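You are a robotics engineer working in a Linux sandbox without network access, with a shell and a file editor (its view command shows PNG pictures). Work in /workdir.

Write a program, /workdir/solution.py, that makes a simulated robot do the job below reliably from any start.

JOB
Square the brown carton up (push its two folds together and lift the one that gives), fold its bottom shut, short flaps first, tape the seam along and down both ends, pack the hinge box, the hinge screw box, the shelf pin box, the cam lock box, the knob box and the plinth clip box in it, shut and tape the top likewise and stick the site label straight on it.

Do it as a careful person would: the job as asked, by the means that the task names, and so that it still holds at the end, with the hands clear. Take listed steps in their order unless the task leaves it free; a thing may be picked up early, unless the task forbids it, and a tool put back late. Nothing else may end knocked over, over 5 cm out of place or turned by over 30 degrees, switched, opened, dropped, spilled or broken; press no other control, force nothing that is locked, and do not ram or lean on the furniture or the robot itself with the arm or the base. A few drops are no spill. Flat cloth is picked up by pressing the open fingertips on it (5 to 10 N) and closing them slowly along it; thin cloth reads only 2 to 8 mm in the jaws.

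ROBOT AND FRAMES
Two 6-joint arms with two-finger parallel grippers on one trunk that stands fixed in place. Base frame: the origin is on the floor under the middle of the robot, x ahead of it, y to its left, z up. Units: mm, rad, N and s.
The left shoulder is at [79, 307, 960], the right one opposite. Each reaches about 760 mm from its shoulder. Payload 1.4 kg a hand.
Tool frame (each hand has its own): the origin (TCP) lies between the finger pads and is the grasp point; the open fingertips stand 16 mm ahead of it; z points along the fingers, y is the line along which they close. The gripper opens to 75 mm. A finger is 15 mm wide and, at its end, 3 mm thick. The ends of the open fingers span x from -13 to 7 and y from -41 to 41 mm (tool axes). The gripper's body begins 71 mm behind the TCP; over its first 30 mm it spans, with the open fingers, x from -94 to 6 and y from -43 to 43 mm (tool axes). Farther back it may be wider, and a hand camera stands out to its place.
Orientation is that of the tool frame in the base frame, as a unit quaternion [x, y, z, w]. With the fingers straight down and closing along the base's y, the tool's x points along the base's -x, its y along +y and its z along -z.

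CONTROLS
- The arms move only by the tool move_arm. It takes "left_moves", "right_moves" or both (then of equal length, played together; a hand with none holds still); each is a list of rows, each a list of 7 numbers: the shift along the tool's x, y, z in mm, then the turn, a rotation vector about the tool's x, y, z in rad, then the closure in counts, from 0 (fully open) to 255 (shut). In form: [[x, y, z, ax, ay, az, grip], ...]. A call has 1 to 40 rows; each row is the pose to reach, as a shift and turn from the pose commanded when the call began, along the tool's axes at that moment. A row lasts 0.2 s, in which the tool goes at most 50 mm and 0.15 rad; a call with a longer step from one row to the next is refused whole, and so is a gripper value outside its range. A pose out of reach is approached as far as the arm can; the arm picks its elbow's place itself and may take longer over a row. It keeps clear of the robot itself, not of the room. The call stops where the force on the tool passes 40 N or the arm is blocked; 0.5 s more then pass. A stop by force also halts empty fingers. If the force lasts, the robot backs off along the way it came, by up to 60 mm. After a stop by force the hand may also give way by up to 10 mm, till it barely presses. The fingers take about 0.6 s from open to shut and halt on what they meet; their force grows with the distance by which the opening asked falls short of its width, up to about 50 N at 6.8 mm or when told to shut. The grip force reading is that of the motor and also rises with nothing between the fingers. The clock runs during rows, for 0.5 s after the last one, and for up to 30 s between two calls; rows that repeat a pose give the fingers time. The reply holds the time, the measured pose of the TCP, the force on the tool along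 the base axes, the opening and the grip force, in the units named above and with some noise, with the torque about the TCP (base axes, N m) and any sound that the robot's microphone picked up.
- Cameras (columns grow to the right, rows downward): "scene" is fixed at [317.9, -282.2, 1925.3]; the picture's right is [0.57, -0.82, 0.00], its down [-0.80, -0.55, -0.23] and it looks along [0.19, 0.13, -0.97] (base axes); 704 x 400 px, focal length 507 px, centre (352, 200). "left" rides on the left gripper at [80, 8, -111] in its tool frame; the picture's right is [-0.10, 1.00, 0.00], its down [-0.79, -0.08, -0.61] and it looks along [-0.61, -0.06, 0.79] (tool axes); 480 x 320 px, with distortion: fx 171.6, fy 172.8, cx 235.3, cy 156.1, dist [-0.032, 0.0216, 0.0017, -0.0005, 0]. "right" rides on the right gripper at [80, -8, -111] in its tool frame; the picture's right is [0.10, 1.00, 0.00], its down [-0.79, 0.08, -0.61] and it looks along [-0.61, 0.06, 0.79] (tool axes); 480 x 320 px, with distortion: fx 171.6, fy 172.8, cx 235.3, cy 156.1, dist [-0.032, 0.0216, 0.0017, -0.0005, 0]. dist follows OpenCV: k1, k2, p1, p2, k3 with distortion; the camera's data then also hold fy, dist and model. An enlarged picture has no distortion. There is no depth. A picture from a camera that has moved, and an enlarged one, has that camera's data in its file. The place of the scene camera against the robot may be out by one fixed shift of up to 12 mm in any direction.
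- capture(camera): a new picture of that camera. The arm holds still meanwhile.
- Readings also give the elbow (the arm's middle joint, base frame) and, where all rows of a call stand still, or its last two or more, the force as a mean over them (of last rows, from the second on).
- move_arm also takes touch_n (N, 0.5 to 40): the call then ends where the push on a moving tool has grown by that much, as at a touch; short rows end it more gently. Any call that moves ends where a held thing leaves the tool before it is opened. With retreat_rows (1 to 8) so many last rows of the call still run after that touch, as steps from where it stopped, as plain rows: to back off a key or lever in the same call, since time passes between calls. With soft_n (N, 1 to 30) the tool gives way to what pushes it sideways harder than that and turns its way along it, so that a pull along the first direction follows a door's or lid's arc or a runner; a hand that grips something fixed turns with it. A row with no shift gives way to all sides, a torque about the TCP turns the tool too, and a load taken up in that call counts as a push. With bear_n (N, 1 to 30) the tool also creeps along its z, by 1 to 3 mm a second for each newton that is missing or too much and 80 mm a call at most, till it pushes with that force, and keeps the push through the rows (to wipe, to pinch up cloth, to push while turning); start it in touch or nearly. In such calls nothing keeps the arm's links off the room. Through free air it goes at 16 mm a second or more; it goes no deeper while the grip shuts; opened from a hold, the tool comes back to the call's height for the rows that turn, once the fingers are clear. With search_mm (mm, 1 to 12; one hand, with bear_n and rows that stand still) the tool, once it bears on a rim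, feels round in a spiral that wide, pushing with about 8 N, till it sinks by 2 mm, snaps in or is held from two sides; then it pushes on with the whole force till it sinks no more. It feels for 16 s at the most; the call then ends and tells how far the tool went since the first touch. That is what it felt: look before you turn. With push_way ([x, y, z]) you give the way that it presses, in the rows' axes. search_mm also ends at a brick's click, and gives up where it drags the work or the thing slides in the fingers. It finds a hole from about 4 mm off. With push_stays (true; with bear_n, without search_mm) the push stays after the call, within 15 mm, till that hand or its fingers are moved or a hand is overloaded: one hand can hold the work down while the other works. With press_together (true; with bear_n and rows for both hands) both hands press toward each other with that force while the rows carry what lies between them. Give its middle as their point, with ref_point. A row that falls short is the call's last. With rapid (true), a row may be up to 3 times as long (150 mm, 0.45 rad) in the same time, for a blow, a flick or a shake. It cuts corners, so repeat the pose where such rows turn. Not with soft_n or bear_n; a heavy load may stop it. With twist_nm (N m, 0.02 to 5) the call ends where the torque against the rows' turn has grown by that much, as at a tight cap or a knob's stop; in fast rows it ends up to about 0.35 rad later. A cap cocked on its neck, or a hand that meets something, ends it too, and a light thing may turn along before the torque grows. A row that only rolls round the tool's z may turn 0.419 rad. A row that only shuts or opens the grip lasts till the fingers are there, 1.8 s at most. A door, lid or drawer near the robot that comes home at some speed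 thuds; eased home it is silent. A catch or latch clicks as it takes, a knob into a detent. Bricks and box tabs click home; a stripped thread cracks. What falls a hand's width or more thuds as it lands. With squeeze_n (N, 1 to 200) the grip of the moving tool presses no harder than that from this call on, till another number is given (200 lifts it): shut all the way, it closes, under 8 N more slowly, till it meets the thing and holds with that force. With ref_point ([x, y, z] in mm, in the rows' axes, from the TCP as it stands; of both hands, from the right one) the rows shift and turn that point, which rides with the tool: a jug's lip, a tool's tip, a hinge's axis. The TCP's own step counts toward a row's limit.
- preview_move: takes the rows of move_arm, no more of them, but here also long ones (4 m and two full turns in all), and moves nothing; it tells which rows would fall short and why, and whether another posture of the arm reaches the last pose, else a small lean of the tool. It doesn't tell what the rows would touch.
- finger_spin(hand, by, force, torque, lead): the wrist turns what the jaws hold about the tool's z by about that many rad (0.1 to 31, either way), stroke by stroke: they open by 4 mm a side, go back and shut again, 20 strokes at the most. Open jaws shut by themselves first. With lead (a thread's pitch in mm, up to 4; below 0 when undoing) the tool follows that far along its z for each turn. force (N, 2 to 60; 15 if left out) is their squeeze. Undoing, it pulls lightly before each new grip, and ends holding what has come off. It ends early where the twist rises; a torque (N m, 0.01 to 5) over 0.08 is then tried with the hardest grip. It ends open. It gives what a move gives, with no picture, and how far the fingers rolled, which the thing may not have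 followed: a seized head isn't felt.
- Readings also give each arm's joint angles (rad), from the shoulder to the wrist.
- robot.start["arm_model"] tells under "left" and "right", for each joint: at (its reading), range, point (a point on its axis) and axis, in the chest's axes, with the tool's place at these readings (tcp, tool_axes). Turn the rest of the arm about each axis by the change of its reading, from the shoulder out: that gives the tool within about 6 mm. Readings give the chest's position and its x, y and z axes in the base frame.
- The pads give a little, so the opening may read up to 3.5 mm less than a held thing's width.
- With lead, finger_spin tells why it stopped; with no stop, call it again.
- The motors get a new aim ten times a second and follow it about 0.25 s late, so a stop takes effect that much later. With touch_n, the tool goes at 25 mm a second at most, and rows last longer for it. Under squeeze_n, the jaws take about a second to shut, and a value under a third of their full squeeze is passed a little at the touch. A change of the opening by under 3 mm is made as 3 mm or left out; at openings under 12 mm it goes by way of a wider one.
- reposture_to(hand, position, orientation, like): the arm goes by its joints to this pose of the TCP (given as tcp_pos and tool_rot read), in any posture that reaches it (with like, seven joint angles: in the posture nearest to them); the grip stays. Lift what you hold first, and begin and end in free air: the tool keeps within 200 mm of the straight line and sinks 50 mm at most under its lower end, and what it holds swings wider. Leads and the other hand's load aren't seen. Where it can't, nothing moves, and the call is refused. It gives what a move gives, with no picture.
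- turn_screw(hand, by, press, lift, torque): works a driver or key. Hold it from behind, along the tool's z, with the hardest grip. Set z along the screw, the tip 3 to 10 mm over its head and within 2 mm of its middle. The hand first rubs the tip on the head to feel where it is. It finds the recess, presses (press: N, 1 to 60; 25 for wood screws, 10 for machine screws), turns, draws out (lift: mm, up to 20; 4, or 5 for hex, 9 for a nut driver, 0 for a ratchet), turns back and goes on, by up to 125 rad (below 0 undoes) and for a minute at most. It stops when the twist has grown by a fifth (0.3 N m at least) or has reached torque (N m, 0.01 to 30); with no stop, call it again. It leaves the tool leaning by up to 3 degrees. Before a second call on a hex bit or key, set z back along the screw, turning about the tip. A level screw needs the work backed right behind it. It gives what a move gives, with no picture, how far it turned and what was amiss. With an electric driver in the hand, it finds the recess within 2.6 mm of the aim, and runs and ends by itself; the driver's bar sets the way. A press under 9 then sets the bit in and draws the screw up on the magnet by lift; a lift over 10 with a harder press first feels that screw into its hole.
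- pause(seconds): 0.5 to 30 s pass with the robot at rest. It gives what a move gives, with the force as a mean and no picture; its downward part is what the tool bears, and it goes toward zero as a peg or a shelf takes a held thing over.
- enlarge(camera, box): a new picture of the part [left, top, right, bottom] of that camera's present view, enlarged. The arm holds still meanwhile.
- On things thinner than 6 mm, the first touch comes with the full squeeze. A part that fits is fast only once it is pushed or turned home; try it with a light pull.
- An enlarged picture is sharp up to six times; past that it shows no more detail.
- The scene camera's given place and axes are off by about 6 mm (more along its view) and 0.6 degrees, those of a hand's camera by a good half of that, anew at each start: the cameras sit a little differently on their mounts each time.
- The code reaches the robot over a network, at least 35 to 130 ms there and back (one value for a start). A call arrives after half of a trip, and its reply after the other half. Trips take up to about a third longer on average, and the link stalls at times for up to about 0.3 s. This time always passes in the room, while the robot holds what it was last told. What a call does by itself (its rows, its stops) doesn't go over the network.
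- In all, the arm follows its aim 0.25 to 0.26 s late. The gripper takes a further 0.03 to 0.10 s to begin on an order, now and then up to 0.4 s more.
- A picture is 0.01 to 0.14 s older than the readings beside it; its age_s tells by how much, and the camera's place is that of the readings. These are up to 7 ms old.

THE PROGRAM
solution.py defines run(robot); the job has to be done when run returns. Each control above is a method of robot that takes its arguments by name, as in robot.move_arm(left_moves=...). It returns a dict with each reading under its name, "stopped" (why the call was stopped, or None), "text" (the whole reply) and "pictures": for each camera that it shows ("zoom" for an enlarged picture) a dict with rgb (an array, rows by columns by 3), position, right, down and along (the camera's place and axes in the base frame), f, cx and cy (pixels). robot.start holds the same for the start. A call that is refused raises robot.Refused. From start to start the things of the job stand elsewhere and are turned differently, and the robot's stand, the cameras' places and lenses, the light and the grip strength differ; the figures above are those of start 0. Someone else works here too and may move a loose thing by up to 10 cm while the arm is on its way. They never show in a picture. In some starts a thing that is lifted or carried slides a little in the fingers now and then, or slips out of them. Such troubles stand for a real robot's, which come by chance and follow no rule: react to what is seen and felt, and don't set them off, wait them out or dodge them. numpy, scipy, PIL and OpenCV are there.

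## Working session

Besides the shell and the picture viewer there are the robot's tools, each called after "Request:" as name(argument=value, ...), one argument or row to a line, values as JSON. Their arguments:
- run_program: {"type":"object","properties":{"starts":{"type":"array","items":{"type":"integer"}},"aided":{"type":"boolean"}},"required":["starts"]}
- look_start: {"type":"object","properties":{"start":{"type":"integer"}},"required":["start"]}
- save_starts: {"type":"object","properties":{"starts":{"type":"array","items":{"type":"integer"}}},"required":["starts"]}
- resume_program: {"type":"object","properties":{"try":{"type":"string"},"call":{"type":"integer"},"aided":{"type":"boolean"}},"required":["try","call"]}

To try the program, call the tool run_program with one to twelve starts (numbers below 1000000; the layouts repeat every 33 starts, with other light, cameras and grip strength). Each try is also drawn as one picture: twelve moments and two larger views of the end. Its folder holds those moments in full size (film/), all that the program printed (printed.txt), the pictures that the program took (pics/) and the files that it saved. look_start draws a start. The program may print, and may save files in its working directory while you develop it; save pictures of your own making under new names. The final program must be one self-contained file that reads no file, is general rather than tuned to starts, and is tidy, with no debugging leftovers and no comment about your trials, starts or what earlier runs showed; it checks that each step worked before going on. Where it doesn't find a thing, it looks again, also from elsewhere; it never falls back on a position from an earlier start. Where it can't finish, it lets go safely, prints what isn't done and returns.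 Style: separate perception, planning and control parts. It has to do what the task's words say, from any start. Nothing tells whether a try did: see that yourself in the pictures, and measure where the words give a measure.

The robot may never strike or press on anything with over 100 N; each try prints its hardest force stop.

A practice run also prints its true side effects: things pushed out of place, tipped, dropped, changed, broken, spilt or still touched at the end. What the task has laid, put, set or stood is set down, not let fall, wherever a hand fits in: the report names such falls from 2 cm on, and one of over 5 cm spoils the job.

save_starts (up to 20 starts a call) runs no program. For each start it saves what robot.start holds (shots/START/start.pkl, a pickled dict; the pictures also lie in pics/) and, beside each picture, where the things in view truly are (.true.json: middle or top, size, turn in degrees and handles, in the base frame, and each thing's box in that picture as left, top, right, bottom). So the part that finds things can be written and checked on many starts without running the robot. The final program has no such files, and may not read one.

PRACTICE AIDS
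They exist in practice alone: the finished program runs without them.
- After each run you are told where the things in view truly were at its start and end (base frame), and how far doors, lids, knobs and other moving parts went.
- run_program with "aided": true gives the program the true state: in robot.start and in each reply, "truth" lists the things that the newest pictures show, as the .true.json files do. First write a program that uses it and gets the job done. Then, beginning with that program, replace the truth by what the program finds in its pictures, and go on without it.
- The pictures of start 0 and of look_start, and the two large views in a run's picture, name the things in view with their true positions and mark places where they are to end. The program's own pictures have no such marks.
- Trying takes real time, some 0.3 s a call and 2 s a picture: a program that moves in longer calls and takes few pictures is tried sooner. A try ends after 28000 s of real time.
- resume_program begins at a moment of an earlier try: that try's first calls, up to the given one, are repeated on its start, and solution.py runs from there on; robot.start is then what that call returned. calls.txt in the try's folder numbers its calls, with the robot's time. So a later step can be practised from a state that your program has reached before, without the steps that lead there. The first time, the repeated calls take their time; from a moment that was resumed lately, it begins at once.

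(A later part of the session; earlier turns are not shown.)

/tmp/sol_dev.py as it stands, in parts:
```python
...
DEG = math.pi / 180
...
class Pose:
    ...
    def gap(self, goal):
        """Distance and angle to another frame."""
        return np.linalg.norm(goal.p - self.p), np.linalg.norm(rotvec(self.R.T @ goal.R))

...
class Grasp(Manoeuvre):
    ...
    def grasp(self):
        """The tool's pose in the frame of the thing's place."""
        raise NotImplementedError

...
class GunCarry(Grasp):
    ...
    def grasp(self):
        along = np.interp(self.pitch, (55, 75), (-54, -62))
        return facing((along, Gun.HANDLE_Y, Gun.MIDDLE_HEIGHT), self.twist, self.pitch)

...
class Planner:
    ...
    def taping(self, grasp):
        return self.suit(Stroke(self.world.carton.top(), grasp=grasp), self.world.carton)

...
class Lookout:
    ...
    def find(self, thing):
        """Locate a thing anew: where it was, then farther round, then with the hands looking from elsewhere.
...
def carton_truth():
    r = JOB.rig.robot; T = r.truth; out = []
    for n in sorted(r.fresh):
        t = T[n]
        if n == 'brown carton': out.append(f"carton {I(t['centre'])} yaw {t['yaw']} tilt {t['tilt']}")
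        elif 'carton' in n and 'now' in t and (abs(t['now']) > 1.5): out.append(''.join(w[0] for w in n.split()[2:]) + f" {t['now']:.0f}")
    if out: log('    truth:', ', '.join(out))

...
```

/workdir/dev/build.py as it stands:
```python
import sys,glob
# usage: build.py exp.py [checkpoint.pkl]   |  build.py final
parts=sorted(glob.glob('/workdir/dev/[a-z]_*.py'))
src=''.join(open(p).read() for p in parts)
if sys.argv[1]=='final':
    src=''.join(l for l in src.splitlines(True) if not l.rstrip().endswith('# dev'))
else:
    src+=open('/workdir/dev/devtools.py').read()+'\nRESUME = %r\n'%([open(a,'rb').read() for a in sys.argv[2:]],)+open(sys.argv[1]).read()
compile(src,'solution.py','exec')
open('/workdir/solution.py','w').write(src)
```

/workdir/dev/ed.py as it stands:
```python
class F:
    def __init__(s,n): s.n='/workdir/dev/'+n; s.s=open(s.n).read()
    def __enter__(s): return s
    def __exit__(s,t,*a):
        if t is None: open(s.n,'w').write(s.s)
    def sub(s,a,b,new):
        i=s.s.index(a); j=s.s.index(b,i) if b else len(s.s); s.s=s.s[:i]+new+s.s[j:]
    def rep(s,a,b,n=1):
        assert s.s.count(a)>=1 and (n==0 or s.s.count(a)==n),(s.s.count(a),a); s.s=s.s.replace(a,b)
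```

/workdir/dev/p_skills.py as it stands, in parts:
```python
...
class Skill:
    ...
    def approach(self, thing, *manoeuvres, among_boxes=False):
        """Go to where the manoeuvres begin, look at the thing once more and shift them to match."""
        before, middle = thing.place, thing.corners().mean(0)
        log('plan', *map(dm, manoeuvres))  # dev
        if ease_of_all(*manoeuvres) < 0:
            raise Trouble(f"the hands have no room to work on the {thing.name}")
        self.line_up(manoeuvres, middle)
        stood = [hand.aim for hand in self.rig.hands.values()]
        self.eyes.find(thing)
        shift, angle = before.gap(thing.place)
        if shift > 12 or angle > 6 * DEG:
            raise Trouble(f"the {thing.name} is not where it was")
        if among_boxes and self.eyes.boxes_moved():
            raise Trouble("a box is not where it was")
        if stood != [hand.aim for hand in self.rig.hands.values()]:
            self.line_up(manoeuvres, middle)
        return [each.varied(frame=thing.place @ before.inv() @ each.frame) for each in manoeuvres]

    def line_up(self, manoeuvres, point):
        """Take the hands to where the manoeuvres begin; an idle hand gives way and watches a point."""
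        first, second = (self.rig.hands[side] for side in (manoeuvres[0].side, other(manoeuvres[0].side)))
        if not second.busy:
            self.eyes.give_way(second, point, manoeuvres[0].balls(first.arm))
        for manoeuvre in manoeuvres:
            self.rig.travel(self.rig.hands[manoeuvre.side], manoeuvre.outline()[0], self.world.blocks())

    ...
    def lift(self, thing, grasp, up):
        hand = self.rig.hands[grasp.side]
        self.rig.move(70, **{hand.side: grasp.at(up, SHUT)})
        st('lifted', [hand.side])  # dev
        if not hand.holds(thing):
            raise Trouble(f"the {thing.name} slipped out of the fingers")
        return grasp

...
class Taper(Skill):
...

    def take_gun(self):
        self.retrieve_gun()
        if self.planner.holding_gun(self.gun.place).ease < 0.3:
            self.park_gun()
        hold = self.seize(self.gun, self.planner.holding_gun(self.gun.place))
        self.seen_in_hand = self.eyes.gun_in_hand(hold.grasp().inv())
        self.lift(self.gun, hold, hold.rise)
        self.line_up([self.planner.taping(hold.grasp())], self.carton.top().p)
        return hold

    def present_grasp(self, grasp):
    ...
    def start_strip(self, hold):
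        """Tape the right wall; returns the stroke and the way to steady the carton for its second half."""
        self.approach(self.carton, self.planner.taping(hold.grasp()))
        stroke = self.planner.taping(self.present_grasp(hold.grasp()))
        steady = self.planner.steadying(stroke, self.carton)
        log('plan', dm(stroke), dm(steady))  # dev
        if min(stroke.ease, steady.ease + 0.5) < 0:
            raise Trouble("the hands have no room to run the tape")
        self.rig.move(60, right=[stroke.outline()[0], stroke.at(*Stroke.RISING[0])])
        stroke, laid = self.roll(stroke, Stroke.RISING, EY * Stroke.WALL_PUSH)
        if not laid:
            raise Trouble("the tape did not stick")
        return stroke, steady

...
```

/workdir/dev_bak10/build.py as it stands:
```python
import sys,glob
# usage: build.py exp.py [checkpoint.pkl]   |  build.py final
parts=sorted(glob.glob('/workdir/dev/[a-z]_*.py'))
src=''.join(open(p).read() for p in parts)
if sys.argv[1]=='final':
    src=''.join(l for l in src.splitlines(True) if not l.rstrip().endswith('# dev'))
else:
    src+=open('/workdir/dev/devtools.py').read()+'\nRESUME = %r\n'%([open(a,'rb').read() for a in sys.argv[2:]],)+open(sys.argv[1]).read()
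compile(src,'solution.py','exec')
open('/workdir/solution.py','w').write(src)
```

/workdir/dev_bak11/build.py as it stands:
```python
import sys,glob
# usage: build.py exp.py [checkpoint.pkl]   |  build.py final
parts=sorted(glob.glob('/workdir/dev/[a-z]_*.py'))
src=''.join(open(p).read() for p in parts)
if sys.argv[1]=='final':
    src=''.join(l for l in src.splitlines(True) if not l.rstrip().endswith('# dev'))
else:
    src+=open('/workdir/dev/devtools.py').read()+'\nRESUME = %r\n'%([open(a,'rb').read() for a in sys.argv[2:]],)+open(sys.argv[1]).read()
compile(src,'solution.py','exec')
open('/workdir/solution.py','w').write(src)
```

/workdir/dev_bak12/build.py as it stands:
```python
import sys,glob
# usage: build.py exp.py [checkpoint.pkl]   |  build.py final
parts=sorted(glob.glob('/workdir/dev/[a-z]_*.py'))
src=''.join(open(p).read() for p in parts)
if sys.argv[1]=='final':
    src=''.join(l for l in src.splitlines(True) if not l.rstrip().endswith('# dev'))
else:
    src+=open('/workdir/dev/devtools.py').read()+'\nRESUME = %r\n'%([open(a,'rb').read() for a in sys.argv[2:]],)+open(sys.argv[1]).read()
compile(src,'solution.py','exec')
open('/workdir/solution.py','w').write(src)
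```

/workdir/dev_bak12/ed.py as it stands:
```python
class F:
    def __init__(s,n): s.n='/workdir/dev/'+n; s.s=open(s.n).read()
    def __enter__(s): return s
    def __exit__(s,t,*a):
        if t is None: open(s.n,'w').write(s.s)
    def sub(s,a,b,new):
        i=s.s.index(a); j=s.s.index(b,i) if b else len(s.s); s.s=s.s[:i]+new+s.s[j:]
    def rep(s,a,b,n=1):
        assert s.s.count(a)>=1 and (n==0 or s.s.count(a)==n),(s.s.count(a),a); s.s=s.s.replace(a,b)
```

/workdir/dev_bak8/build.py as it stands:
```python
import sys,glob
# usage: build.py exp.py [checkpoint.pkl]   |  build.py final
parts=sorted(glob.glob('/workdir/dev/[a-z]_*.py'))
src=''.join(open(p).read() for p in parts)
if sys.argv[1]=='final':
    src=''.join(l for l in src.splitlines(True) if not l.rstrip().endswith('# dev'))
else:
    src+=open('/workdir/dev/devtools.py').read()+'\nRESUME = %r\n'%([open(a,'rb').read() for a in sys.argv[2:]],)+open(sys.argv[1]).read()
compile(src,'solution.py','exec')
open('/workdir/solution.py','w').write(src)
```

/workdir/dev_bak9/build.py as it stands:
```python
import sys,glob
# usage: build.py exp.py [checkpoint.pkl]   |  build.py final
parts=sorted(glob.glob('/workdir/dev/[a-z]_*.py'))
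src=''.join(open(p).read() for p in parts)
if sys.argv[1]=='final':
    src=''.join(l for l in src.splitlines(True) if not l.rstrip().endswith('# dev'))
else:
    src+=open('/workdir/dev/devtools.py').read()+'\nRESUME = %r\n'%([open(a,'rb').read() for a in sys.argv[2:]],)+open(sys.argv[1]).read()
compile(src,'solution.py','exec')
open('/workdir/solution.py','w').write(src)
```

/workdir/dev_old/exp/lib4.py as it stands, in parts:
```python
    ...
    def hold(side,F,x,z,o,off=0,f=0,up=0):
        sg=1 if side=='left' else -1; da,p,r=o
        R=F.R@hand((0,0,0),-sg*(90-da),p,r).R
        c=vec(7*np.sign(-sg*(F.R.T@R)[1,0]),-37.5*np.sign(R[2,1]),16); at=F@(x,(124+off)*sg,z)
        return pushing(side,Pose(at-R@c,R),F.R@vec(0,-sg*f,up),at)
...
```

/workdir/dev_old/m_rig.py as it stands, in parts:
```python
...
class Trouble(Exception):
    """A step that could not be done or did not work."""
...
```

```bash
cd /workdir; sed -n 278,335p runs/133_start144/log.txt | cut -c1-200; ls runs/133_start144/ | grep -E "053[0-9]|054[0-9]"
```

```text
[517] flat | l tip 406,-166,862 lag -1,0,-4 push 0,0,0 g20.0 | r tip 516,-370,849 lag 29,6,62 push -1,1,-19 g45.1
[520]  saw carton by srl [0.37, 0.87] at 492,-305/22 moved -1,0/0.1 spread 91 flaps 90,90,89,90
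    truth: carton 563,-269,792 yaw -67.0 tilt 90, btf 90, bw 90, ftf 86, ltf 90, lw 90, rbf 90, rw 90
   sprung 0.02 0.19
[526] pressed | l tip 468,-263,841 lag 74,-109,180 push 1,-1,-18 g40.0
   press [ -6.1  50.5 -11.6]
    truth: carton 563,-269,792 yaw -67.0 tilt 90, btf 90, bw 90, ftf 90, lbf 90, ltf 90, lw 90, rtf 90
plan GunHold(105) 1.00
[530]  saw tape gun by rl [0.52, 1.0] at 472,-599/37 moved 0,0/-0.1
   held [2.  1.3] 0.11 1.00 roller [2.  1.3 0.3]
[534] lifted | r tip 451,-639,825 lag -10,-2,-24 push 0,0,0 g21.9
plan Stroke() 1.00
[539]  saw carton by sl [0.26, 0.52] at 487,-301/28 moved -4,4/6.0 spread 89 flaps 90,90,89,90
[541]  saw carton by sl [0.29, 0.44] at 491,-304/23 moved -1,1/0.3 spread 92 flaps 90,90,89,90
[543]  saw carton by sl [0.29, 0.44] at 491,-304/23 moved -1,1/0.4 spread 92 flaps 90,90,89,90
[545]  saw carton by sl [0.29, 0.44] at 491,-304/23 moved -1,1/0.3 spread 92 flaps 90,90,89,90
TROUBLE 545 the carton is not to be seen
    truth: carton 563,-269,792 yaw -67.0 tilt 90, btf 90, bw 90, ftf 90, lbf 90, ltf 90, lw 90
[554]  saw tape gun by rl [0.5, 0.84] at 474,-598/38 moved 3,1/1.6
[560]  saw carton by srl [0.38, 0.84] at 492,-305/22 moved 0,0/-0.2 spread 92 flaps 90,90,53,55
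[560]  saw carton by srl [0.4, 0.78] at 492,-305/22 moved 1,0/-0.1 spread 92 flaps 86,90,49,93
    truth: carton 563,-269,792 yaw -67.0 tilt 90, btf 52, bw 90, ftf 53, lbf 90, ltf 88, lw 90, rtf 88
plan Clasp(84 90 -68) 1.00
[564]  saw carton by srl [0.37, 0.9] at 492,-304/22 moved 0,1/0.3 spread 91 flaps 90,90,53,52
[566] flat | l tip 396,-100,950 lag 1,-2,0 push 0,0,0 g40.0 | r tip 512,-370,848 lag 26,5,61 push -1,1,-19 g44.6
[569]  saw carton by srl [0.4, 0.88] at 492,-304/22 moved 0,0/-0.2 spread 91 flaps 90,90,90,89
    truth: carton 563,-269,792 yaw -67.0 tilt 90, bbf 90, btf 90, bw 90, ftf 87, rbf 90, rtf 90, rw 90
   sprung 0.02 0.00
[575] pressed | l tip 470,-261,841 lag 75,-108,179 push 0,-1,-18 g40.0
   press [ -5.   50.7 -11.8]
    truth: carton 563,-269,792 yaw -67.0 tilt 90, btf 90, bw 90, ftf 90, lbf 90, ltf 90, lw 90, rtf 90
plan GunHold(105) 0.95
[579]  saw tape gun by rl [0.54, 1.0] at 475,-597/38 moved 1,0/-0.0
   held [2.  1.2] 0.22 1.00 roller [2.  1.2 0.7]
[583] lifted | r tip 455,-638,823 lag -11,-2,-27 push 0,0,1 g21.9
plan Stroke() 1.00
[588]  saw carton by sl [0.26, 0.46] at 491,-304/22 moved -1,0/0.2 spread 92 flaps 90,90,90,89
[590]  saw carton by sl [0.3, 0.46] at 491,-304/23 moved -1,0/0.6 spread 92 flaps 90,90,90,89
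   held [-0.   0.3] -0.16 1.00 roller [-0.1  0.3 -0.5]
plan Stroke() 1.00 Steady(-105 8) 1.00
   !! 593 heard: rip
   roller (-132, -45, 82) arms 159 187 2,1,3 trim 0,0,0 push [ 0.2  5.  -0.6]
   roller (-132, -45, 82) arms 159 187 2,0,2 trim -1,0,-2 push [-0.   5.1 -0.4]
   !! 595 heard: rip
   roller (-132, -33, 82) arms 157 188 1,0,-3 trim -2,0,-3 push [-1.1  5.2  1.2]
   roller (-132, -20, 82) arms 154 191 1,0,-1 trim -3,0,-1 push [-0.9  5.2  0.9]
   !! 597 heard: rip
   roller (-132, -8, 82) arms 152 195 -1,0,-2 trim -3,0,-1 push [-0.8  5.2  1.1]
   held [-0.2  0.8] -0.02 1.00 roller [-0.2  0.8 -0.1]
   !! 601 heard: rip
   roller (-110, 12, 76) arms 130 168 0,0,2 trim 0,0,0 push [ 0.1  0.1 -7.5]
   roller (-108, 12, 76) arms 130 168 0,-2,0 trim 0,0,0 push [-0.6  0.4 -6.6]
   !! 603 heard: rip
   roller (-85, 12, 74) arms 113 146 -1,-8,0 trim 0,1,0 push [-0.7  1.  -5.9]
   !! 604 heard: rip
   roller (-55, 12, 72) arms 80 115 -2,-4,0 trim 0,5,0 push [-0.3  0.9 -6.4]
   !! 605 heard: rip
   roller (-22, 12, 71) arms 47 92 0,-2,0 trim 1,7,0 push [-0.9  1.2 -5.8]
peek_0546.jpg
saw_0530.jpg
saw_0530.pkl
saw_0539.jpg
saw_0539.pkl
saw_0541.jpg
saw_0541.pkl
saw_0543.jpg
saw_0543.pkl
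saw_0545.jpg
saw_0545.pkl
```

```bash
cd /workdir/dev; sed -n 1,224p e_things.py
```

```text
# ======================================================================================
# Perception: the things of the job
# ======================================================================================

TABLE_HEIGHT = 740.0


class Thing:
    """Something on the table. Its place is a level frame on the table, or None while unknown."""

    colours = ()
    spacing, grid, enough, vaguest, height_doubt = 4.0, 3.0, 0.45, 2.0, 0.1
    strays, turns = 140, np.arange(-48, 49, 8) * DEG
    loose, fallen, taken_from, other_states = True, False, None, ()

    def __init__(self, name, solids=()):
        self.name, self.shape, self.place = name, list(solids), None

    @property
    def home(self):
        return self.taken_from or self.place

    def solids(self):
        """Convex solids, as corners in the frame of its place, that make up what is seen of it."""
        return self.shape

    def corners(self):
        return self.place @ np.vstack(self.solids())

    def blocks(self):
        corners = np.vstack(self.solids())
        return [Block(self.place, corners.min(0), corners.max(0))]

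    def supposed(self, **changes):
        """A copy of it as it would be after these changes."""
        twin = copy.copy(self)
        vars(twin).update(changes)
        return twin

    def fell(self, place):
        """It has got out of a hand, and lies at about this place."""
        self.loose, self.fallen, self.place = True, True, place

    def evidence(self, view):
        return view.likeness(*self.colours)

    def fit(self, sights, frame):
        def solids_of(values):
            x, y, yaw, z = values
            return [Pose.flat(x, y, z, yaw) @ solid for solid in self.solids()]
        return fit_shape(sights, solids_of, (*frame.p[:2], frame.yaw, frame.p[2]), (30, 30, 0.5, self.height_doubt),
                         spacing=self.spacing)

    def adopt(self, values, height):
        self.place = Pose.flat(*values[:2], height, values[2])

    def sights(self, views):
        return [(view, self.evidence(view)) for view in views]

    def spot(self, views, centre, half, yaws):
        """Search a wide part of the table and take the best match as its rough place; False if there is none."""
        score, place = search_shape(self.sights(views), self.solids(), centre, half, yaws, 1.5 * self.grid)[0]
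        self.place = place if score > 0.0 else None
        self.last = round(score, 2)  # dev
        return self.place is not None

    def more_seeds(self, seeds):
        """Further places to start a fit from, if those that the search liked best gave no good one."""
        return [self.place]

    def locate(self, views, centre, half, yaws):
        """Search the views round a point of the table; take the best fit, if there is one, and return it."""
        sights = self.sights(views)
        found = search_shape(sights, self.solids(), centre, half, yaws, self.grid)
        seeds = [frame for score, frame in found if score > 0.05]
        fits = [self.fit(sights, frame) for frame in seeds[:3]]
        if all(fit.agreement < 0.8 for fit in fits):
            fits += [self.fit(sights, frame) for frame in self.more_seeds(seeds)]
        last = [round(float(x), 2) for x in (found[0][0], *sorted([fit.agreement for fit in fits])[-1:])]; was = self.place  # dev
        best = max(fits, key=lambda fit: fit.agreement, default=None)
        if best:
            self.adopt(best.values, centre[2])
            last += [round(best.spread[:2].max(), 1)] * bool(best.spread[:2].max() > 1.5)  # dev
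        seen(self, was, views, last, fits)  # dev
        return best


class Box(Thing):
    """A small printed box with rounded edges; x lies along its length."""

    KINDS = (("hinge box", "blue", (78, 52, 36)), ("hinge screw box", "red", (70, 46, 32)),
             ("shelf pin box", "yellow", (62, 42, 28)), ("cam lock box", "green", (74, 50, 34)),
             ("knob box", "black", (76, 46, 38)), ("plinth clip box", "orange", (68, 44, 34)))
    WEIGHT = 1.0
    turns, faintest, height_doubt, failures = np.arange(-90, 90, 15) * DEG, 0.45, 2.0, ()

    def __init__(self, name, colour, size):
        super().__init__(name)
        self.colours = (colour,)
        self.length, self.width, self.height = size

    @property
    def other_states(self):
        """It may have rolled over, and after a fall it may stand on its end."""
        short, middle, long = sorted((self.length, self.width, self.height))
        sizes = [(long, middle, short), (long, short, middle), *[(middle, short, long)] * self.fallen]
        return [self.supposed(length=length, width=width, height=height)
                for length, width, height in sizes if height != self.height]

    def solids(self):
        half = vec(self.length, self.width, self.height) / 2 - 0.75
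        return [cuboid(-half, half) + EZ * self.height / 2]

    def evidence(self, view):
        """Its colour, with the gaps that its print leaves filled."""
        colour = super().evidence(view)
        filled = np.zeros_like(colour)
        for outline in cv2.findContours((colour > 0.6).astype(np.uint8), cv2.RETR_EXTERNAL, cv2.CHAIN_APPROX_SIMPLE)[0]:
            if self.radius(view, outline) < 70:
                fill_hull(filled, outline[:, 0], 0.8)
        return np.maximum(colour, filled)

    @staticmethod
    def radius(view, outline):
        """How large an outline in a view is at the height of the boxes."""
        middle, radius = cv2.minEnclosingCircle(outline)
        return radius * view.mm_per_pixel(view.at_height(middle, TABLE_HEIGHT + 30))

    def single_out(self, views, centre, half, yaws):
        """Of the patches of its colour, take the one that has its outline; False if none has."""
        unvisited, fits = [(view, np.minimum(evidence, 0.9)) for view, evidence in self.sights(views)], []
        while len(fits) < 5 and all(fit.agreement < 0.7 for fit in fits):
            _, self.place = search_shape(unvisited, self.solids(), centre, half, yaws, 1.5 * self.grid)[0]
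            for view, evidence in unvisited:
                fill_hull(evidence, view.project(self.corners()), 0.3)
            middle = self.corners().mean(0)
            nearest = sorted(views, key=lambda view: (not view.sees(middle), view.mm_per_pixel(middle)))
            fits.append(self.locate(nearest[:5], self.place.p, (25, 25), yaws))
        best = max(fits, key=lambda fit: fit.agreement * (fit.spread[:2].max() < self.vaguest))
        self.adopt(best.values, centre[2])
        self.last = [f'{fit.agreement:.2f}' for fit in fits]  # dev
        return best.agreement > self.enough

    def ends(self):
        """Its place, and the same turned end for end."""
        return self.place, self.place @ Pose.flat(0, 0, 0, math.pi)

    def load(self, place):
        """The box as the load of a hand in whose tool frame it has this place."""
        middle, half = EZ * self.height / 2, vec(self.length, self.width, 0) / 2 - 14
        centres = middle + half * list(itertools.product((-1, 0, 1), (-1, 1), [0]))
        return Load(placed(place, balls_at(centres, self.height / 2 + 3)), self.WEIGHT, place @ middle)

    def missing_from(self, view):
        """True if its place is open to view and it isn't there."""
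        pixels = view.project(plane_grid(self.place.moved(EZ * self.height), (self.length / 2.5, self.width / 2.5), 4))
        seen = sample(view.hidden, pixels, 1.0) < 0.5
        return seen.mean() > 0.3 and sample(self.evidence(view), pixels)[seen].mean() < self.faintest


class DarkBox(Box):
    """The black box. Shadows can be as dark, but their edges are soft."""

    lookalikes, faintest = (), 0.25

    def evidence(self, view):
        """Darkness against the table round it, unclipped so that sharp edges stand out, with its print filled in."""
        red, blue, light = view.tone
        grey = ramp(np.hypot(red, blue), 0.25, 0.12)
        table = np.percentile(np.append(light[(grey > 0.9) & (view.hidden < 0.5)], 0), 70)
        dark = (grey * np.clip(np.clip(table, -0.5, 0) - light, 0, 1.6)).astype(np.float32)
        for corners in self.lookalikes:
            fill_hull(dark, view.project(corners), 0.0)
        filled = np.zeros_like(dark)
        for level in (0.3, 0.6):
            for outline in cv2.findContours((dark > level).astype(np.uint8), cv2.RETR_LIST, cv2.CHAIN_APPROX_SIMPLE)[0]:
                if cv2.contourArea(outline, oriented=True) > 0 and self.radius(view, outline) < 32:
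                    fill_hull(filled, outline[:, 0], 0.9)
        return np.maximum(dark, filled)

    def more_seeds(self, seeds):
        shifts = (0, 0, 0), (0, 15, 0), (0, -15, 0), (17, 0, 0), (-17, 0, 0)
        return [self.place, *(seed.stepped(shift) for seed in seeds for shift in shifts)]


# A part of the carton's inside that is taken, in the carton's frame: its middle, its top and its length along y.
Filling = collections.namedtuple("Filling", "x y top length")


class Carton(Thing):
    """The carton. In its own frame y runs along the seam and z toward the end being worked on.

    While it lies, that end faces the robot. Its spread is the angle between its walls, and its
    flaps are the angles of the left, right, near and far flap of that end. That end is taped
    once tape holds its long flaps, and sealed once a whole strip lies on it.
    """

    HALF_LENGTH, HALF_WIDTH, HALF_HEIGHT, FLAP = 122.0, 87.0, 51.0, 85.0
    LEFT, RIGHT, NEAR, FAR = range(4)
    STILL_FLAT = 10 * DEG
    contents = ()
    colours = ("brown",)
    spacing, grid = 8.0, 5.0

    def __init__(self):
        super().__init__("carton")
        self.lying, self.taped, self.sealed, self.other_end_shut = True, False, False, False
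        self.spread, self.flaps = 2 * DEG, np.zeros(4)
        self.doubt = np.full(5, 0.01)

    def depth(self):
        """From the middle of its walls to its other end."""
        return self.HALF_HEIGHT + (2 if self.other_end_shut else self.FLAP)

    def middle(self):
        """Its own frame, in that of its place."""
        if self.lying:
            return Pose((0, 0, 4 + 85 * math.sin(self.spread)), turn(EY, -math.pi / 2))
        return Pose((0, 0, self.depth()))

    def base(self):
        """While it lies: the frame under the middle of the wall that rests on the table."""
```

```bash
cd /workdir/dev; cat d_vision.py
```

```text
# ======================================================================================
# Perception: pictures, colours and the fitting of shapes to them
# ======================================================================================

class View:
    """A picture with its camera; white is the colour that the table has in it."""

    def __init__(self, picture, camera="scene", read=None):
        self.camera, self.read = camera, read
        self.rgb = np.ascontiguousarray(picture["rgb"], np.uint8)
        axes = np.column_stack([picture["right"], picture["down"], picture["along"]])
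        self.pose = self.told = Pose(picture["position"], Rotation.from_matrix(axes).as_matrix())
        self.f = vec(picture["f"], picture.get("fy", picture["f"]))
        self.centre = vec(picture["cx"], picture["cy"]) - 0.5
        self.size = vec(self.rgb.shape[1], self.rgb.shape[0])
        self.white = vec(150, 150, 150)
        self.hidden = np.zeros(self.rgb.shape[:2], np.float32)

    def project(self, points):
        local = self.pose.inv() @ points
        return self.centre + self.f * local[..., :2] / np.maximum(local[..., 2:], 10.0)

    def mm_per_pixel(self, points):
        return np.maximum((points - self.pose.p) @ self.pose.R[:, 2], 10.0) / self.f[0]

    def sees(self, point):
        return (self.pose.inv() @ point)[2] > 60 and sample(self.hidden, [[self.project(point)]], 1.0)[0, 0] < 0.5

    def rays(self, pixels):
        flat = (np.asarray(pixels, float) - self.centre) / self.f
        return np.concatenate([flat, np.ones(flat.shape[:-1] + (1,))], -1) @ self.pose.R.T

    def at_height(self, pixels, z):
        rays = self.rays(pixels)
        return self.pose.p + rays * (z - self.pose.p[2]) / rays[..., 2:]

    def box_round(self, points):
        """The part of the picture, in its own proportions, that holds these points."""
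        pixels = self.project(np.asarray(points, float))
        low, high = np.clip(pixels.min(0), 0, self.size), np.clip(pixels.max(0), 0, self.size)
        half = self.size / 2 * float(np.clip(((high - low) / self.size).max(), 1 / 6, 1))
        middle = np.clip((low + high) / 2, half, self.size - half)
        return np.concatenate([middle - half, middle + half]).round()

    def hide(self, parts, margin):
        """Mark as not seen what the hull of each group of balls covers."""
        for balls in parts:
            ahead = balls[(self.pose.inv() @ balls[:, :3])[:, 2] > balls[:, 3]]
            rims = [Pose.aimed(ball[:3], ball[:3] - self.pose.p, self.pose.R[:, 0]) @ ring(ball[3] + margin)
                    for ball in ahead]
            if rims:
                fill_hull(self.hidden, self.project(np.vstack(rims)))

    def tone(self):
        """Redness, blueness and lightness against the table."""
        logs = np.log((cv2.GaussianBlur(self.rgb.astype(np.float32), (0, 0), 0.7) + 8) / np.float32(self.white + 8))
        return logs[..., 0] - logs[..., 1], logs[..., 2] - logs[..., 1], logs[..., 1]

    def likeness(self, *colours):
        """From 0 to 1: how much each pixel looks like one of these colours."""
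        red, blue, light = self.tone
        found = []
        for colour in colours:
            grey = ramp(np.hypot(red, blue), 0.2, 0.1)
            if colour == "black":
                found.append(grey * ramp(light, -0.5, -0.9))
            elif colour == "white":
                found.append(grey * ramp(light, 0.0, 0.25))
            else:
                against = (red + 1j * blue) / complex(*COLOURS[colour])
                found.append(ramp(against.real, 0.25, 0.75) * ramp(against.real, 1.9, 1.5)
                             * ramp(np.abs(np.angle(against)), 0.4, 0.2))
        return np.max(found, 0).astype(np.float32)


COLOURS = {"brown": (0.19, -0.26), "blue": (-0.2, 0.34), "red": (0.69, -0.06), "yellow": (0.165, -0.83),
           "green": (-0.245, -0.235), "orange": (0.54, -0.44), "amber": (0.385, -0.67), "scarlet": (0.94, -0.08)}


def ramp(values, none, full):
    return np.clip((values - none) / (full - none), 0, 1)


def fill_hull(image, pixels, value=1.0):
    corners = np.clip(np.round(pixels * 8), -1e5, 1e5).astype(np.int32)
    cv2.fillConvexPoly(image, cv2.convexHull(corners), value, shift=3)


def sample(image, pixels, outside=0.0):
    """The image's values at a table of pixel places."""
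    image, pixels = np.asarray(image, np.float32), np.asarray(pixels, np.float32)
    return cv2.remap(image, pixels[..., 0], pixels[..., 1], cv2.INTER_LINEAR, borderValue=outside)


def plane_grid(frame, half, step):
    """Points of a frame's xy plane: rows follow y and columns x."""
    x, y = np.meshgrid(*(np.arange(-round(h / step), round(h / step) + 1) * step for h in half))
    return frame @ np.stack([x, y, np.zeros_like(x)], -1)


def layers(solids):
    """Convex solids cut into a few level layers: the height of each, and the outlines in it."""
    clouds = [np.vstack([(solid[:, None] * share + solid * (1 - share)).reshape(-1, 3) for share in (0, 0.2, 0.4)])
              for solid in solids]
    low, high = np.vstack(solids)[:, 2].min() - 0.1, np.vstack(solids)[:, 2].max() + 0.1
    bounds = np.linspace(low, high, 1 + int(np.clip((high - low) / 12, 1, 6)))
    for bottom, top in zip(bounds, bounds[1:]):
        parts = [cloud[(cloud[:, 2] >= bottom) & (cloud[:, 2] <= top), :2] for cloud in clouds]
        yield (bottom + top) / 2, [cv2.convexHull(part.astype(np.float32))[:, 0] for part in parts if len(part)]


def search_shape(sights, solids, centre, half, yaws, step):
    """Scored level frames, best first, at which the solids cover much evidence and have little round them."""
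    span = int(np.linalg.norm(np.vstack(solids)[:, :2], axis=1).max() / step) + 5
    scores = []
    for height, outlines in layers(solids):
        points = plane_grid(Pose(centre + EZ * height), np.add(half, span * step), step)
        votes = voters = 0
        for view, evidence in sights:
            pixels = view.project(points)
            seen = 1 - sample(view.hidden, pixels, 1.0)
            votes, voters = votes + seen * (sample(evidence, pixels) - 0.4), voters + seen
        votes = votes / np.maximum(voters, max(1.0, len(sights) / 3))
        scores.append([])
        for yaw in yaws:
            inside = np.zeros((2 * span + 1,) * 2, np.float32)
            for outline in outlines:
                fill_hull(inside, outline @ turn(EZ, yaw)[:2, :2].T / step + span)
            around = cv2.dilate(inside, np.ones((7, 7), np.uint8)) - inside
            kernel = inside / max(inside.sum(), 1) - 0.5 * around / max(around.sum(), 1)
            scores[-1].append(cv2.filter2D(votes, -1, kernel, borderType=cv2.BORDER_CONSTANT)[span:-span, span:-span])
    found = []
    for yaw, table in zip(yaws, np.mean(scores, 0)):
        _, score, _, place = cv2.minMaxLoc(table)
        shift = (place - (vec(*table.shape[::-1]) - 1) / 2) * step
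        found.append((score, Pose.flat(*(centre[:2] + shift), centre[2], yaw)))
    return sorted(found, key=lambda entry: -entry[0])


class Marks:
    """Points along the outline of convex solids, and where the evidence ends near each of them."""

    def __init__(self, view, evidence, solids, reach, spacing):
        self.view = view
        corners = np.vstack(solids)
        pixels, cover = view.project(corners), np.zeros_like(view.hidden)
        ends, shares, first = [(0, 1)], [0.5], 0
        for solid in solids:
            own = pixels[first:first + len(solid)]
            fill_hull(cover, own)
            hull = cv2.convexHull(own.astype(np.float32), returnPoints=False)[:, 0] + first
            for a, b in zip(hull, np.roll(hull, -1)):
                length = np.linalg.norm(pixels[b] - pixels[a]) * view.mm_per_pixel(corners[a])
                count = min(round(length / spacing), 60)
                ends += [(a, b)] * count
                shares += [(k + 0.5) / count for k in range(count)]
            first += len(solid)
        self.ends, self.shares = np.array(ends), np.array(shares)[:, None]
        points = self.points(corners)
        along = pixels[self.ends[:, 1]] - pixels[self.ends[:, 0]]
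        normals = along[:, ::-1] * (1, -1) / (np.linalg.norm(along, axis=1, keepdims=True) + 1e-9)
        marks, scale = view.project(points), view.mm_per_pixel(points)[:, None]
        offsets = np.arange(-reach - 4, reach + 4.1, 0.5)
        lines = marks[:, None] + (normals / scale)[:, None] * offsets[:, None]
        covered = sample(view.hidden, lines, 1.0) > 0.1
        keep = (sample(cover, (marks + 2.5 * normals)[None])[0] < 0.5) & (scale[:, 0] * view.f[0] > 40)
        keep &= ~covered[:, np.abs(offsets) <= 3].any(1) & (np.arange(len(keep)) > 0)
        falls = -ndimage.gaussian_filter1d(sample(evidence, lines), 2.5, axis=1, order=1) * 6.3
        falls[ndimage.maximum_filter1d(covered, 9, axis=1)] = 0
        peaks = falls * (falls == ndimage.maximum_filter1d(falls, 5, axis=1))
        best = np.argmax(peaks * (1 - 0.5 * np.abs(offsets) / (reach + 2)), axis=1)[keep]
        crest = np.maximum(falls[keep] - 0.7 * falls[keep, best, None], 1e-9)
        crest = crest * (np.abs(offsets - offsets[best, None]) < 3)
        self.ends, self.shares, self.normals = self.ends[keep], self.shares[keep], (normals * scale)[keep]
        self.found = np.sum(lines[keep] * crest[..., None], 1) / crest.sum(1, keepdims=True)
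        self.strong = falls[keep, best] > 0.25

    def points(self, corners):
        return corners[self.ends[:, 0]] * (1 - self.shares) + corners[self.ends[:, 1]] * self.shares

    def misses(self, corners):
        """How many millimetres the outline of these corners lies outside each clear edge."""
        return np.sum((self.view.project(self.points(corners)) - self.found) * self.normals, 1)[self.strong]


Fit = collections.namedtuple("Fit", "values agreement spread")


def fit_shape(sights, solids_of, values, leeway, reaches=(10, 5, 3), spacing=8.0):
    """Adjust a shape's values till its outline lies on the evidence in each (view, evidence) pair.

    The fit tells the share of the visible outline that agrees, and how well each value is known.
    """
    start = values = np.array(values, float)
    leeway = np.array(leeway, float)
    for reach in reaches:
        solids = solids_of(values)
        marks = [Marks(view, evidence, solids, reach, spacing) for view, evidence in sights]

        def misses(trial):
            corners = np.vstack(solids_of(trial))
            return np.concatenate([mark.misses(corners) for mark in marks])

        missed = misses(values)
        slopes = np.column_stack([misses(values + nudge) - missed for nudge in np.diag(leeway) / 100]) * 100
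        step, knowledge = robust_step(slopes, missed, (values - start) / leeway, max(1.0, reach / 4))
        values = values + step * leeway
    agreeing = np.sum(np.abs(misses(values)) < 2.5) / max(sum(len(mark.strong) for mark in marks), 12)
    return Fit(values, agreeing, np.sqrt(np.diag(np.linalg.inv(knowledge))) * leeway)


def robust_step(slopes, misses, strays, tolerance):
    """The step that removes the misses, outliers aside, and keeps the values near their prior."""
    step = np.zeros(len(strays))
    for widening in (4, 2, 1, 1):
        weights = 0.25 / (1 + ((misses + slopes @ step) / (tolerance * widening)) ** 2)
        knowledge = slopes.T @ (slopes * weights[:, None]) + np.eye(len(step))
        step = -np.linalg.solve(knowledge, slopes.T @ (weights * misses) + strays)
    return step, knowledge
```

View /workdir/runs/133_start144/saw_0541.jpg

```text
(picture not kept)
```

```bash
cd /workdir; for f in runs/12[3-9]_*/log.txt runs/13*/log.txt; do grep -A1 -h "^plan Stroke() [0-9.]*$" $f | grep "saw carton" | sed -E 's/.*by ([a-z]+) \[[-0-9.]+, ([0-9.]+).*moved ([^ ]+) .*/\1 \2 \3/' | tr '\n' ';' ; done | fold -w 200; cat dev/off.py | head -40
```

```text
sl 0.81 1,-1/0.0;sl 0.79 0,0/-0.0;sl 0.79 1,-1/-0.0;sl 0.78 0,-1/0.0;sl 0.86 1,1/0.5;sl 0.85 1,-1/0.2;sl 0.81 0,-1/0.0;sl 0.84 0,1/0.2;sl 0.76 2,-2/0.5;sl 0.86 1,-1/0.4;sl 0.88 0,1/0.0;sl 0.87 0,0/0.2
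;sl 0.84 0,0/0.3;sl 0.86 0,-1/0.2;sl 0.85 1,0/0.8;sl 0.86 0,-1/0.1;sl 0.86 1,-1/0.7;sl 0.78 2,0/0.1;sl 0.81 1,-1/0.5;sl 0.85 1,0/0.8;sl 0.86 0,0/0.1;sl 0.83 1,1/0.9;sl 0.83 1,0/0.2;sl 0.9 1,0/0.2;sl 0
.85 0,-1/0.1;sl 0.83 1,1/0.7;sl 0.81 1,1/0.2;sl 0.87 0,0/-0.2;sl 0.86 1,-1/0.0;sl 0.86 0,-1/-0.2;sl 0.83 1,1/0.5;sl 0.82 0,0/-0.2;sl 0.84 1,0/0.7;sl 0.84 1,-1/0.4;sl 0.83 2,1/0.4;sl 0.84 0,0/-0.2;sl 0
.82 0,1/0.3;sl 0.81 0,-1/-0.1;sl 0.77 0,-1/-0.5;sl 0.79 -1,-1/-0.4;sl 0.82 1,1/0.2;sl 0.83 -1,-1/-0.0;sl 0.8 0,1/-0.2;sl 0.79 0,1/-0.2;sl 0.66 1,1/0.5;sl 0.82 0,0/-0.1;sl 0.84 0,0/-0.1;sl 0.81 0,0/-0.
2;sl 0.87 1,0/-0.1;sl 0.78 0,0/0.0;sl 0.87 1,1/0.7;sl 0.83 1,0/0.1;sl 0.86 0,0/-0.2;sl 0.83 0,0/-0.3;sl 0.79 1,-1/0.3;sl 0.79 0,-1/-0.0;sl 0.83 0,0/-0.1;sl 0.82 0,0/-0.2;sl 0.84 0,-1/0.1;sl 0.86 0,-1/
-0.3;sl 0.82 1,0/0.6;sl 0.81 1,1/-0.1;sl 0.8 0,0/-0.1;sl 0.82 0,0/0.2;sl 0.89 2,2/0.5;sl 0.87 0,-1/0.1;sl 0.71 0,-1/-0.2;sl 0.78 0,-1/-0.0;sl 0.81 0,0/-0.3;sl 0.81 -1,-1/-0.6;sl 0.87 1,-1/0.3;sl 0.83 
1,-1/0.1;sl 0.59 2,3/1.0;sl 0.52 -4,4/6.0;sl 0.46 -1,0/0.2;sl 0.83 1,1/-0.1;sl 0.83 0,0/-0.0;sl 0.87 1,0/0.5;sl 0.86 1,-1/0.3;sl 0.87 -1,1/-0.1;sl 0.88 0,0/0.1;# offline helpers
import glob,json,pickle,os,sys,time
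for _p in sorted(glob.glob('/workdir/dev/[a-z]_*.py')): exec(compile(open(_p).read(),_p,'exec'))
np.set_printoptions(precision=1, suppress=True, linewidth=170)
def I(v): return ','.join(str(int(round(x))) for x in v)
def load(path):
    j=json.load(open(path[:-4]+'.json')); j['rgb']=cv2.imread(path)[...,::-1]
    return View(j)
def rect(v,frame,ur,vr,res,grid=10):
    """picture of the frame's xy plane: x to the right, y down"""
    us=np.arange(ur[0],ur[1],res);vs=np.arange(vr[0],vr[1],res)
    U,V=np.meshgrid(us,vs); px=v.project(frame@np.stack([U,V,U*0],-1)).astype('f4')
    im=cv2.remap(v.rgb[...,::-1].copy(),px[...,0],px[...,1],cv2.INTER_CUBIC)
    if grid:
      for u in range(int(math.ceil(ur[0]/grid))*grid,int(ur[1]),grid):
        for w in range(int(math.ceil(vr[0]/grid))*grid,int(vr[1]),grid):
            c=(int(round((u-ur[0])/res)),int(round((w-vr[0])/res)))
            big=u%(5*grid)==0 and w%(5*grid)==0
            cv2.circle(im,c,2 if big else 1,(0,0,255) if big else (255,80,0),-1)
            if big: cv2.putText(im,f'{u},{w}',(c[0]+2,c[1]-3),0,0.35,(0,200,0),1)
    return im
def stack(ims,cols):
    h=max(i.shape[0] for i in ims); w=max(i.shape[1] for i in ims)
    M=np.zeros((-(-len(ims)//cols)*h,cols*w,3),np.uint8)
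    for k,i in enumerate(ims): M[k//cols*h:k//cols*h+i.shape[0],k%cols*w:k%cols*w+i.shape[1]]=i
    return M
def truth(s):
    T={}
    for c in ('left','right','scene'): T.update({t['name']:t for t in json.load(open(f'/workdir/shots/{s}/pics/000_{c}.true.json'))['things']})
    return T
def flat_truth(s):
    T=truth(s)
    if 'brown carton' in T: t=T['brown carton']; return Pose.flat(*t['centre'][:2],740,(t['yaw']+90)*DEG)
    for n,off in (('back wall',170),('left wall',-35)):
        if 'brown carton '+n in T:
            t=T['brown carton '+n]; a=t['axis']; return Pose.flat(*t['centre'][:2],740,math.atan2(-a[1],-a[0])).stepped((0,off,0))
    t=T['brown carton inside']; return Pose.flat(*t['top'][:2],740,(t['yaw']+90)*DEG).stepped((45,0,0))
exec(compile(open('/workdir/dev/devtools.py').read(),'devtools','exec'))
if 'Job' not in globals():
    class Job: pass
```

```bash
cd /workdir/dev; cat > /tmp/e.py <<'EOF'
exec(open('/workdir/dev/ed.py').read())
with F('p_skills.py') as f:
    f.rep('''        self.eyes.find(thing)
        shift, angle = before.gap(thing.place)
        if shift > 12 or angle > 6 * DEG:
            raise Trouble(f"the {thing.name} is not where it was")
        if among_boxes''','''        self.confirm(thing)
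        if among_boxes''')
    f.rep('''    def line_up(self, manoeuvres, point):''','''    def confirm(self, thing):
        """Locate a thing once more; it should be about where it was."""
        before = thing.place
        self.eyes.find(thing)
        shift, angle = before.gap(thing.place)
        if shift > 12 or angle > 6 * DEG:
            raise Trouble(f"the {thing.name} is not where it was")

    def line_up(self, manoeuvres, point):''')
    f.rep('''    def take_gun(self):
''','''    def take_gun(self):
        """Bring the gun to the carton, which is located before the two arms hide it."""
''')
    f.rep('''        self.lift(self.gun, hold, hold.rise)
''','''        self.lift(self.gun, hold, hold.rise)
        self.confirm(self.carton)
        carton_truth()  # dev
''')
    f.rep('''        self.approach(self.carton, self.planner.taping(hold.grasp()))
''','')
EOF
python3 /tmp/e.py; cat m_rig.py; grep checkpoint ../runs/133_start144/log.txt | tail -6
```

```text
# ======================================================================================
# Control: the robot's calls in terms of real poses in the base frame
# ======================================================================================

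# A row of a call: the real pose aimed at, the opening, and the pose that the robot is told for it.
Row = collections.namedtuple("Row", "aim opening told")


class Hand:
    """What one hand was told and what it reads."""

    def __init__(self, side):
        self.side, self.arm = side, Arm(side)
        self.read = self.told = self.aim = self.gap = None
        self.opening, self.in_step = OPEN, False
        self.set_free()

    def set_free(self):
        self.thing, self.grasp, self.load, self.busy = None, None, Load(), False

    def take(self, thing, grasp):
        self.thing, self.grasp, self.load, self.busy = thing, grasp, thing.load(grasp.grasp().inv()), True

    def lose_aim(self, read):
        self.told, self.aim, self.in_step = read, self.arm.real(read), False

    def holds(self, thing):
        return abs(self.gap - thing.width) < 9

    def place_of_load(self, height):
        """The place at this height straight under what the hand carries."""
        pose = self.at @ self.grasp.grasp().inv()
        return Pose.flat(*pose.p[:2], height, pose.yaw)

    @property
    def at(self):
        return self.arm.real(self.read)

    def push(self, part=TIP):
        """The force that a part of the hand exerts, judged by how far the soft arm is held off its aim."""
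        return self.arm.push(self.read, self.told, part, self.load)

    def shape(self):
        """Balls that cover the hand and its load, in the tool frame."""
        return np.vstack([hand_balls(self.gap), self.load.balls])

    def balls(self):
        return arm_balls(self.arm, self.arm.joints(self.read) + self.arm.offsets, self.shape())


class Rig:
    """Turns paths of the hands into the robot's calls."""

    ROW_TIME, LONGEST_ROW = 0.2, (48.0, 0.144)

    def __init__(self, robot):
        self.robot, self.heard = robot, []
        self.hands = {side: Hand(side) for side in SIDES}
        self.left, self.right = self.hands.values()
        self.note(robot.start)
        for hand in self.hands.values():
            hand.told = hand.aim = hand.read

    def note(self, reply):
        for side, hand in self.hands.items():
            hand.read = Pose(reply[side + "_tcp_pos"], Rotation.from_quat(reply[side + "_tool_rot"]).as_matrix())
            hand.gap = reply[side + "_finger_gap"]
        for sounds in re.findall("heard: (.*)", reply["text"]):
            self.heard += sounds.split(", ")
        return reply

    def move(self, speed=200.0, spin=0.6, settle=0, left=None, right=None, **options):
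        """Go through waypoints, each a step, a pose or an opening."""
        paths = {hand: self._waypoints(hand, path)
                 for hand, path in ((self.left, left), (self.right, right)) if path is not None}
        rows = self._rows(paths, speed, spin)
        for hand in rows:
            rows[hand] += rows[hand][-1:] * settle
            allowed = min(-0.03, hand.arm.room(hand.aim) - 0.01)
            if any(hand.arm.room(pose) < max(allowed, -0.5) for pose, _ in rows[hand]):
                raise Trouble(f"the {hand.side} hand cannot reach that far")
            rows[hand] = [Row(aim, opening, hand.arm.reading(aim)) for aim, opening in rows[hand]]
        while any(rows.values()):
            rows = self._shortened(rows)
            count = min(self._rows_in_one_call(hand, rows[hand]) for hand in rows)
            done = self._play({hand: rows[hand][:count] for hand in rows}, options)
            rows = {hand: rows[hand][done:] for hand in rows}

    @staticmethod
    def _waypoints(hand, path):
        points = [(hand.aim, hand.opening)]
        for goal in path if isinstance(path, list) else [path]:
            aim, opening = points[-1]
            if isinstance(goal, (Pose, Step)):
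                step = Step(goal) if isinstance(goal, Pose) else goal
                aim, goal = hand.arm.aim(step, hand.load), step.opening
            points.append((aim, opening if goal is None else goal))
        return points

    def _rows(self, paths, speed, spin):
        """Cut the hands' paths into rows of equal time, keeping the hands in step."""
        count = max(map(len, paths.values()))
        paths = {hand: path + path[-1:] * (count - len(path)) for hand, path in paths.items()}
        times = [0.0]
        for k in range(1, count):
            gaps = np.array([path[k - 1][0].gap(path[k][0]) for path in paths.values()])
            needed = (gaps / (speed, spin)).max() / self.ROW_TIME
            times.append(times[-1] + (needed if needed > 1e-6 else 1.0))
        rows = {hand: [] for hand in paths}
        for place in np.interp(np.linspace(0, times[-1], math.ceil(times[-1]) + 1)[1:], times, range(count)):
            k = max(1, math.ceil(place - 1e-9))
            for hand, path in paths.items():
                rows[hand].append((path[k - 1][0].toward(path[k][0], place - k + 1), path[k][1]))
        return rows

    @staticmethod
    def _shortened(rows):
        """Cut rows that are too long into parts, such as the first one after a stop."""
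        pairs = {hand: list(zip([Row(hand.aim, hand.opening, hand.told), *steps], steps))
                 for hand, steps in rows.items()}
        gaps = np.array([[a.told.gap(b.told) for a, b in each] for each in pairs.values()])
        counts = 1 + (gaps / Rig.LONGEST_ROW).max(axis=(0, 2)).astype(int)
        return {hand: [Row(a.aim.toward(b.aim, share), b.opening, a.told.toward(b.told, share))
                       for (a, b), count in zip(each, counts) for share in np.linspace(0, 1, count + 1)[1:]]
                for hand, each in pairs.items()}

    @staticmethod
    def _rows_in_one_call(hand, rows):
        for count, row in enumerate(rows[:40]):
            if hand.aim.gap(row.aim)[1] > 2.0:
                return count
        return min(40, len(rows))

    def _play(self, rows, options):
        """One call; returns the number of rows that it did."""
        moves = {}
        for hand, steps in rows.items():
            shifts = [hand.told.inv() @ row.told for row in steps]
            moves[hand.side + "_moves"] = [[*shift.p.tolist(), *rotvec(shift.R).tolist(), self._closure(row.opening)]
                                           for shift, row in zip(shifts, steps)]
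        resting = {hand: hand.read for hand in self.hands.values() if hand not in rows}
        try:
            reply = self.note(self.robot.move_arm(**moves, **options))
        except self.robot.Refused as refusal:
            raise Trouble(f"a move was refused: {refusal}") from refusal
        news = " ".join(line for line in reply["text"].split("\n") if re.search("^stopped in|out of reach", line))
        last_row = re.search(r"row (\d+)", news)
        done = min(int(last_row[1]) if last_row else math.inf, *map(len, rows.values()))
        for hand, steps in rows.items():
            hand.aim, hand.opening, hand.told = steps[done - 1]
        if reply["stopped"] or news:
            named = [self.hands[side] for side in re.findall("(left|right) hand", news)] or rows
            for hand in rows if reply["stopped"] else named:
                hand.lose_aim(hand.read)
            if reply["stopped"]:
                self._press_on(resting)
            if "left the tool" not in news or any(hand.load.weight for hand in named):
                raise Trouble(news or reply["stopped"])
        return done

    def _press_on(self, resting):
        """A stop also makes the robot aim a resting hand at where it stood; one that was pressing has to go on."""
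        for hand, read in resting.items():
            aim = hand.aim
            hand.lose_aim(read)
            if hand.busy and not hand.thing:
                self.move(100, **{hand.side: aim})

    @staticmethod
    def _closure(opening):
        return round(255 * (1 - min(max(opening / OPEN, 0), 1)))

    def travel(self, hand, step, blocks, speed=220.0):
        """Go through free air to a step, round the blocks and the other arm."""
        opening = hand.opening if step.opening is None else step.opening
        shape = hand.shape() if opening == hand.opening else np.vstack([hand.shape(), hand_balls(opening)])
        obstacles = Obstacles(blocks, self.hands[other(hand.side)].balls())
        way = plan_way(hand.arm, hand.at, step.pose, shape, obstacles, 25.0)
        if way is None:
            raise Barred(f"there is no free way for the {hand.side} hand")
        self.move(speed, **{hand.side: [Step(pose, opening) for pose in way]})
        self.get_in_step(hand)

    def stop_pushing(self, hands):
        if hands:
            with contextlib.suppress(Trouble):
                self.move(**{hand.side: hand.at for hand in hands})

    def let_go(self, hand):
        """Open the fingers if they hold something, and back off along them."""
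        hand.set_free()
        opening = min(hand.gap + 20, OPEN) if hand.gap > hand.opening + 0.3 else hand.opening
        ways = [hand.at.stepped(-EZ * back).moved(EZ * up) for back, up in ((55, 15), (55, 0), (25, 0), (0, 25))]
        with contextlib.suppress(Trouble):
            way = next((way for way in ways if hand.arm.room(way) > 0.02), hand.at)
            self.move(100, **{hand.side: [opening, opening, way]})

    def get_in_step(self, hand):
        """After a stop the robot's own aim is only roughly known; a move by the joints sets it anew."""
        if not hand.in_step:
            with contextlib.suppress(self.robot.Refused):
                self.note(self.robot.reposture_to(hand=hand.side, position=hand.told.p.tolist(),
                                                  orientation=Rotation.from_matrix(hand.told.R).as_quat().tolist()))
                hand.in_step = True
== checkpoint 17 call 482 t766 -> crease_far_flap
== checkpoint 18 call 500 t796 -> seal
== checkpoint 19 call 630 t974 -> stick
== checkpoint 20 call 657 t1009 -> smooth
== checkpoint 21 call 678 t1062 -> return_gun
== checkpoint 22 call 691 t1077
```

```bash
cd /workdir/dev; echo "LAST = 18" > exp/t18.py; python3 build.py exp/t18.py ../runs/133_start144/cp_18.pkl
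```

```text
(no output)
```

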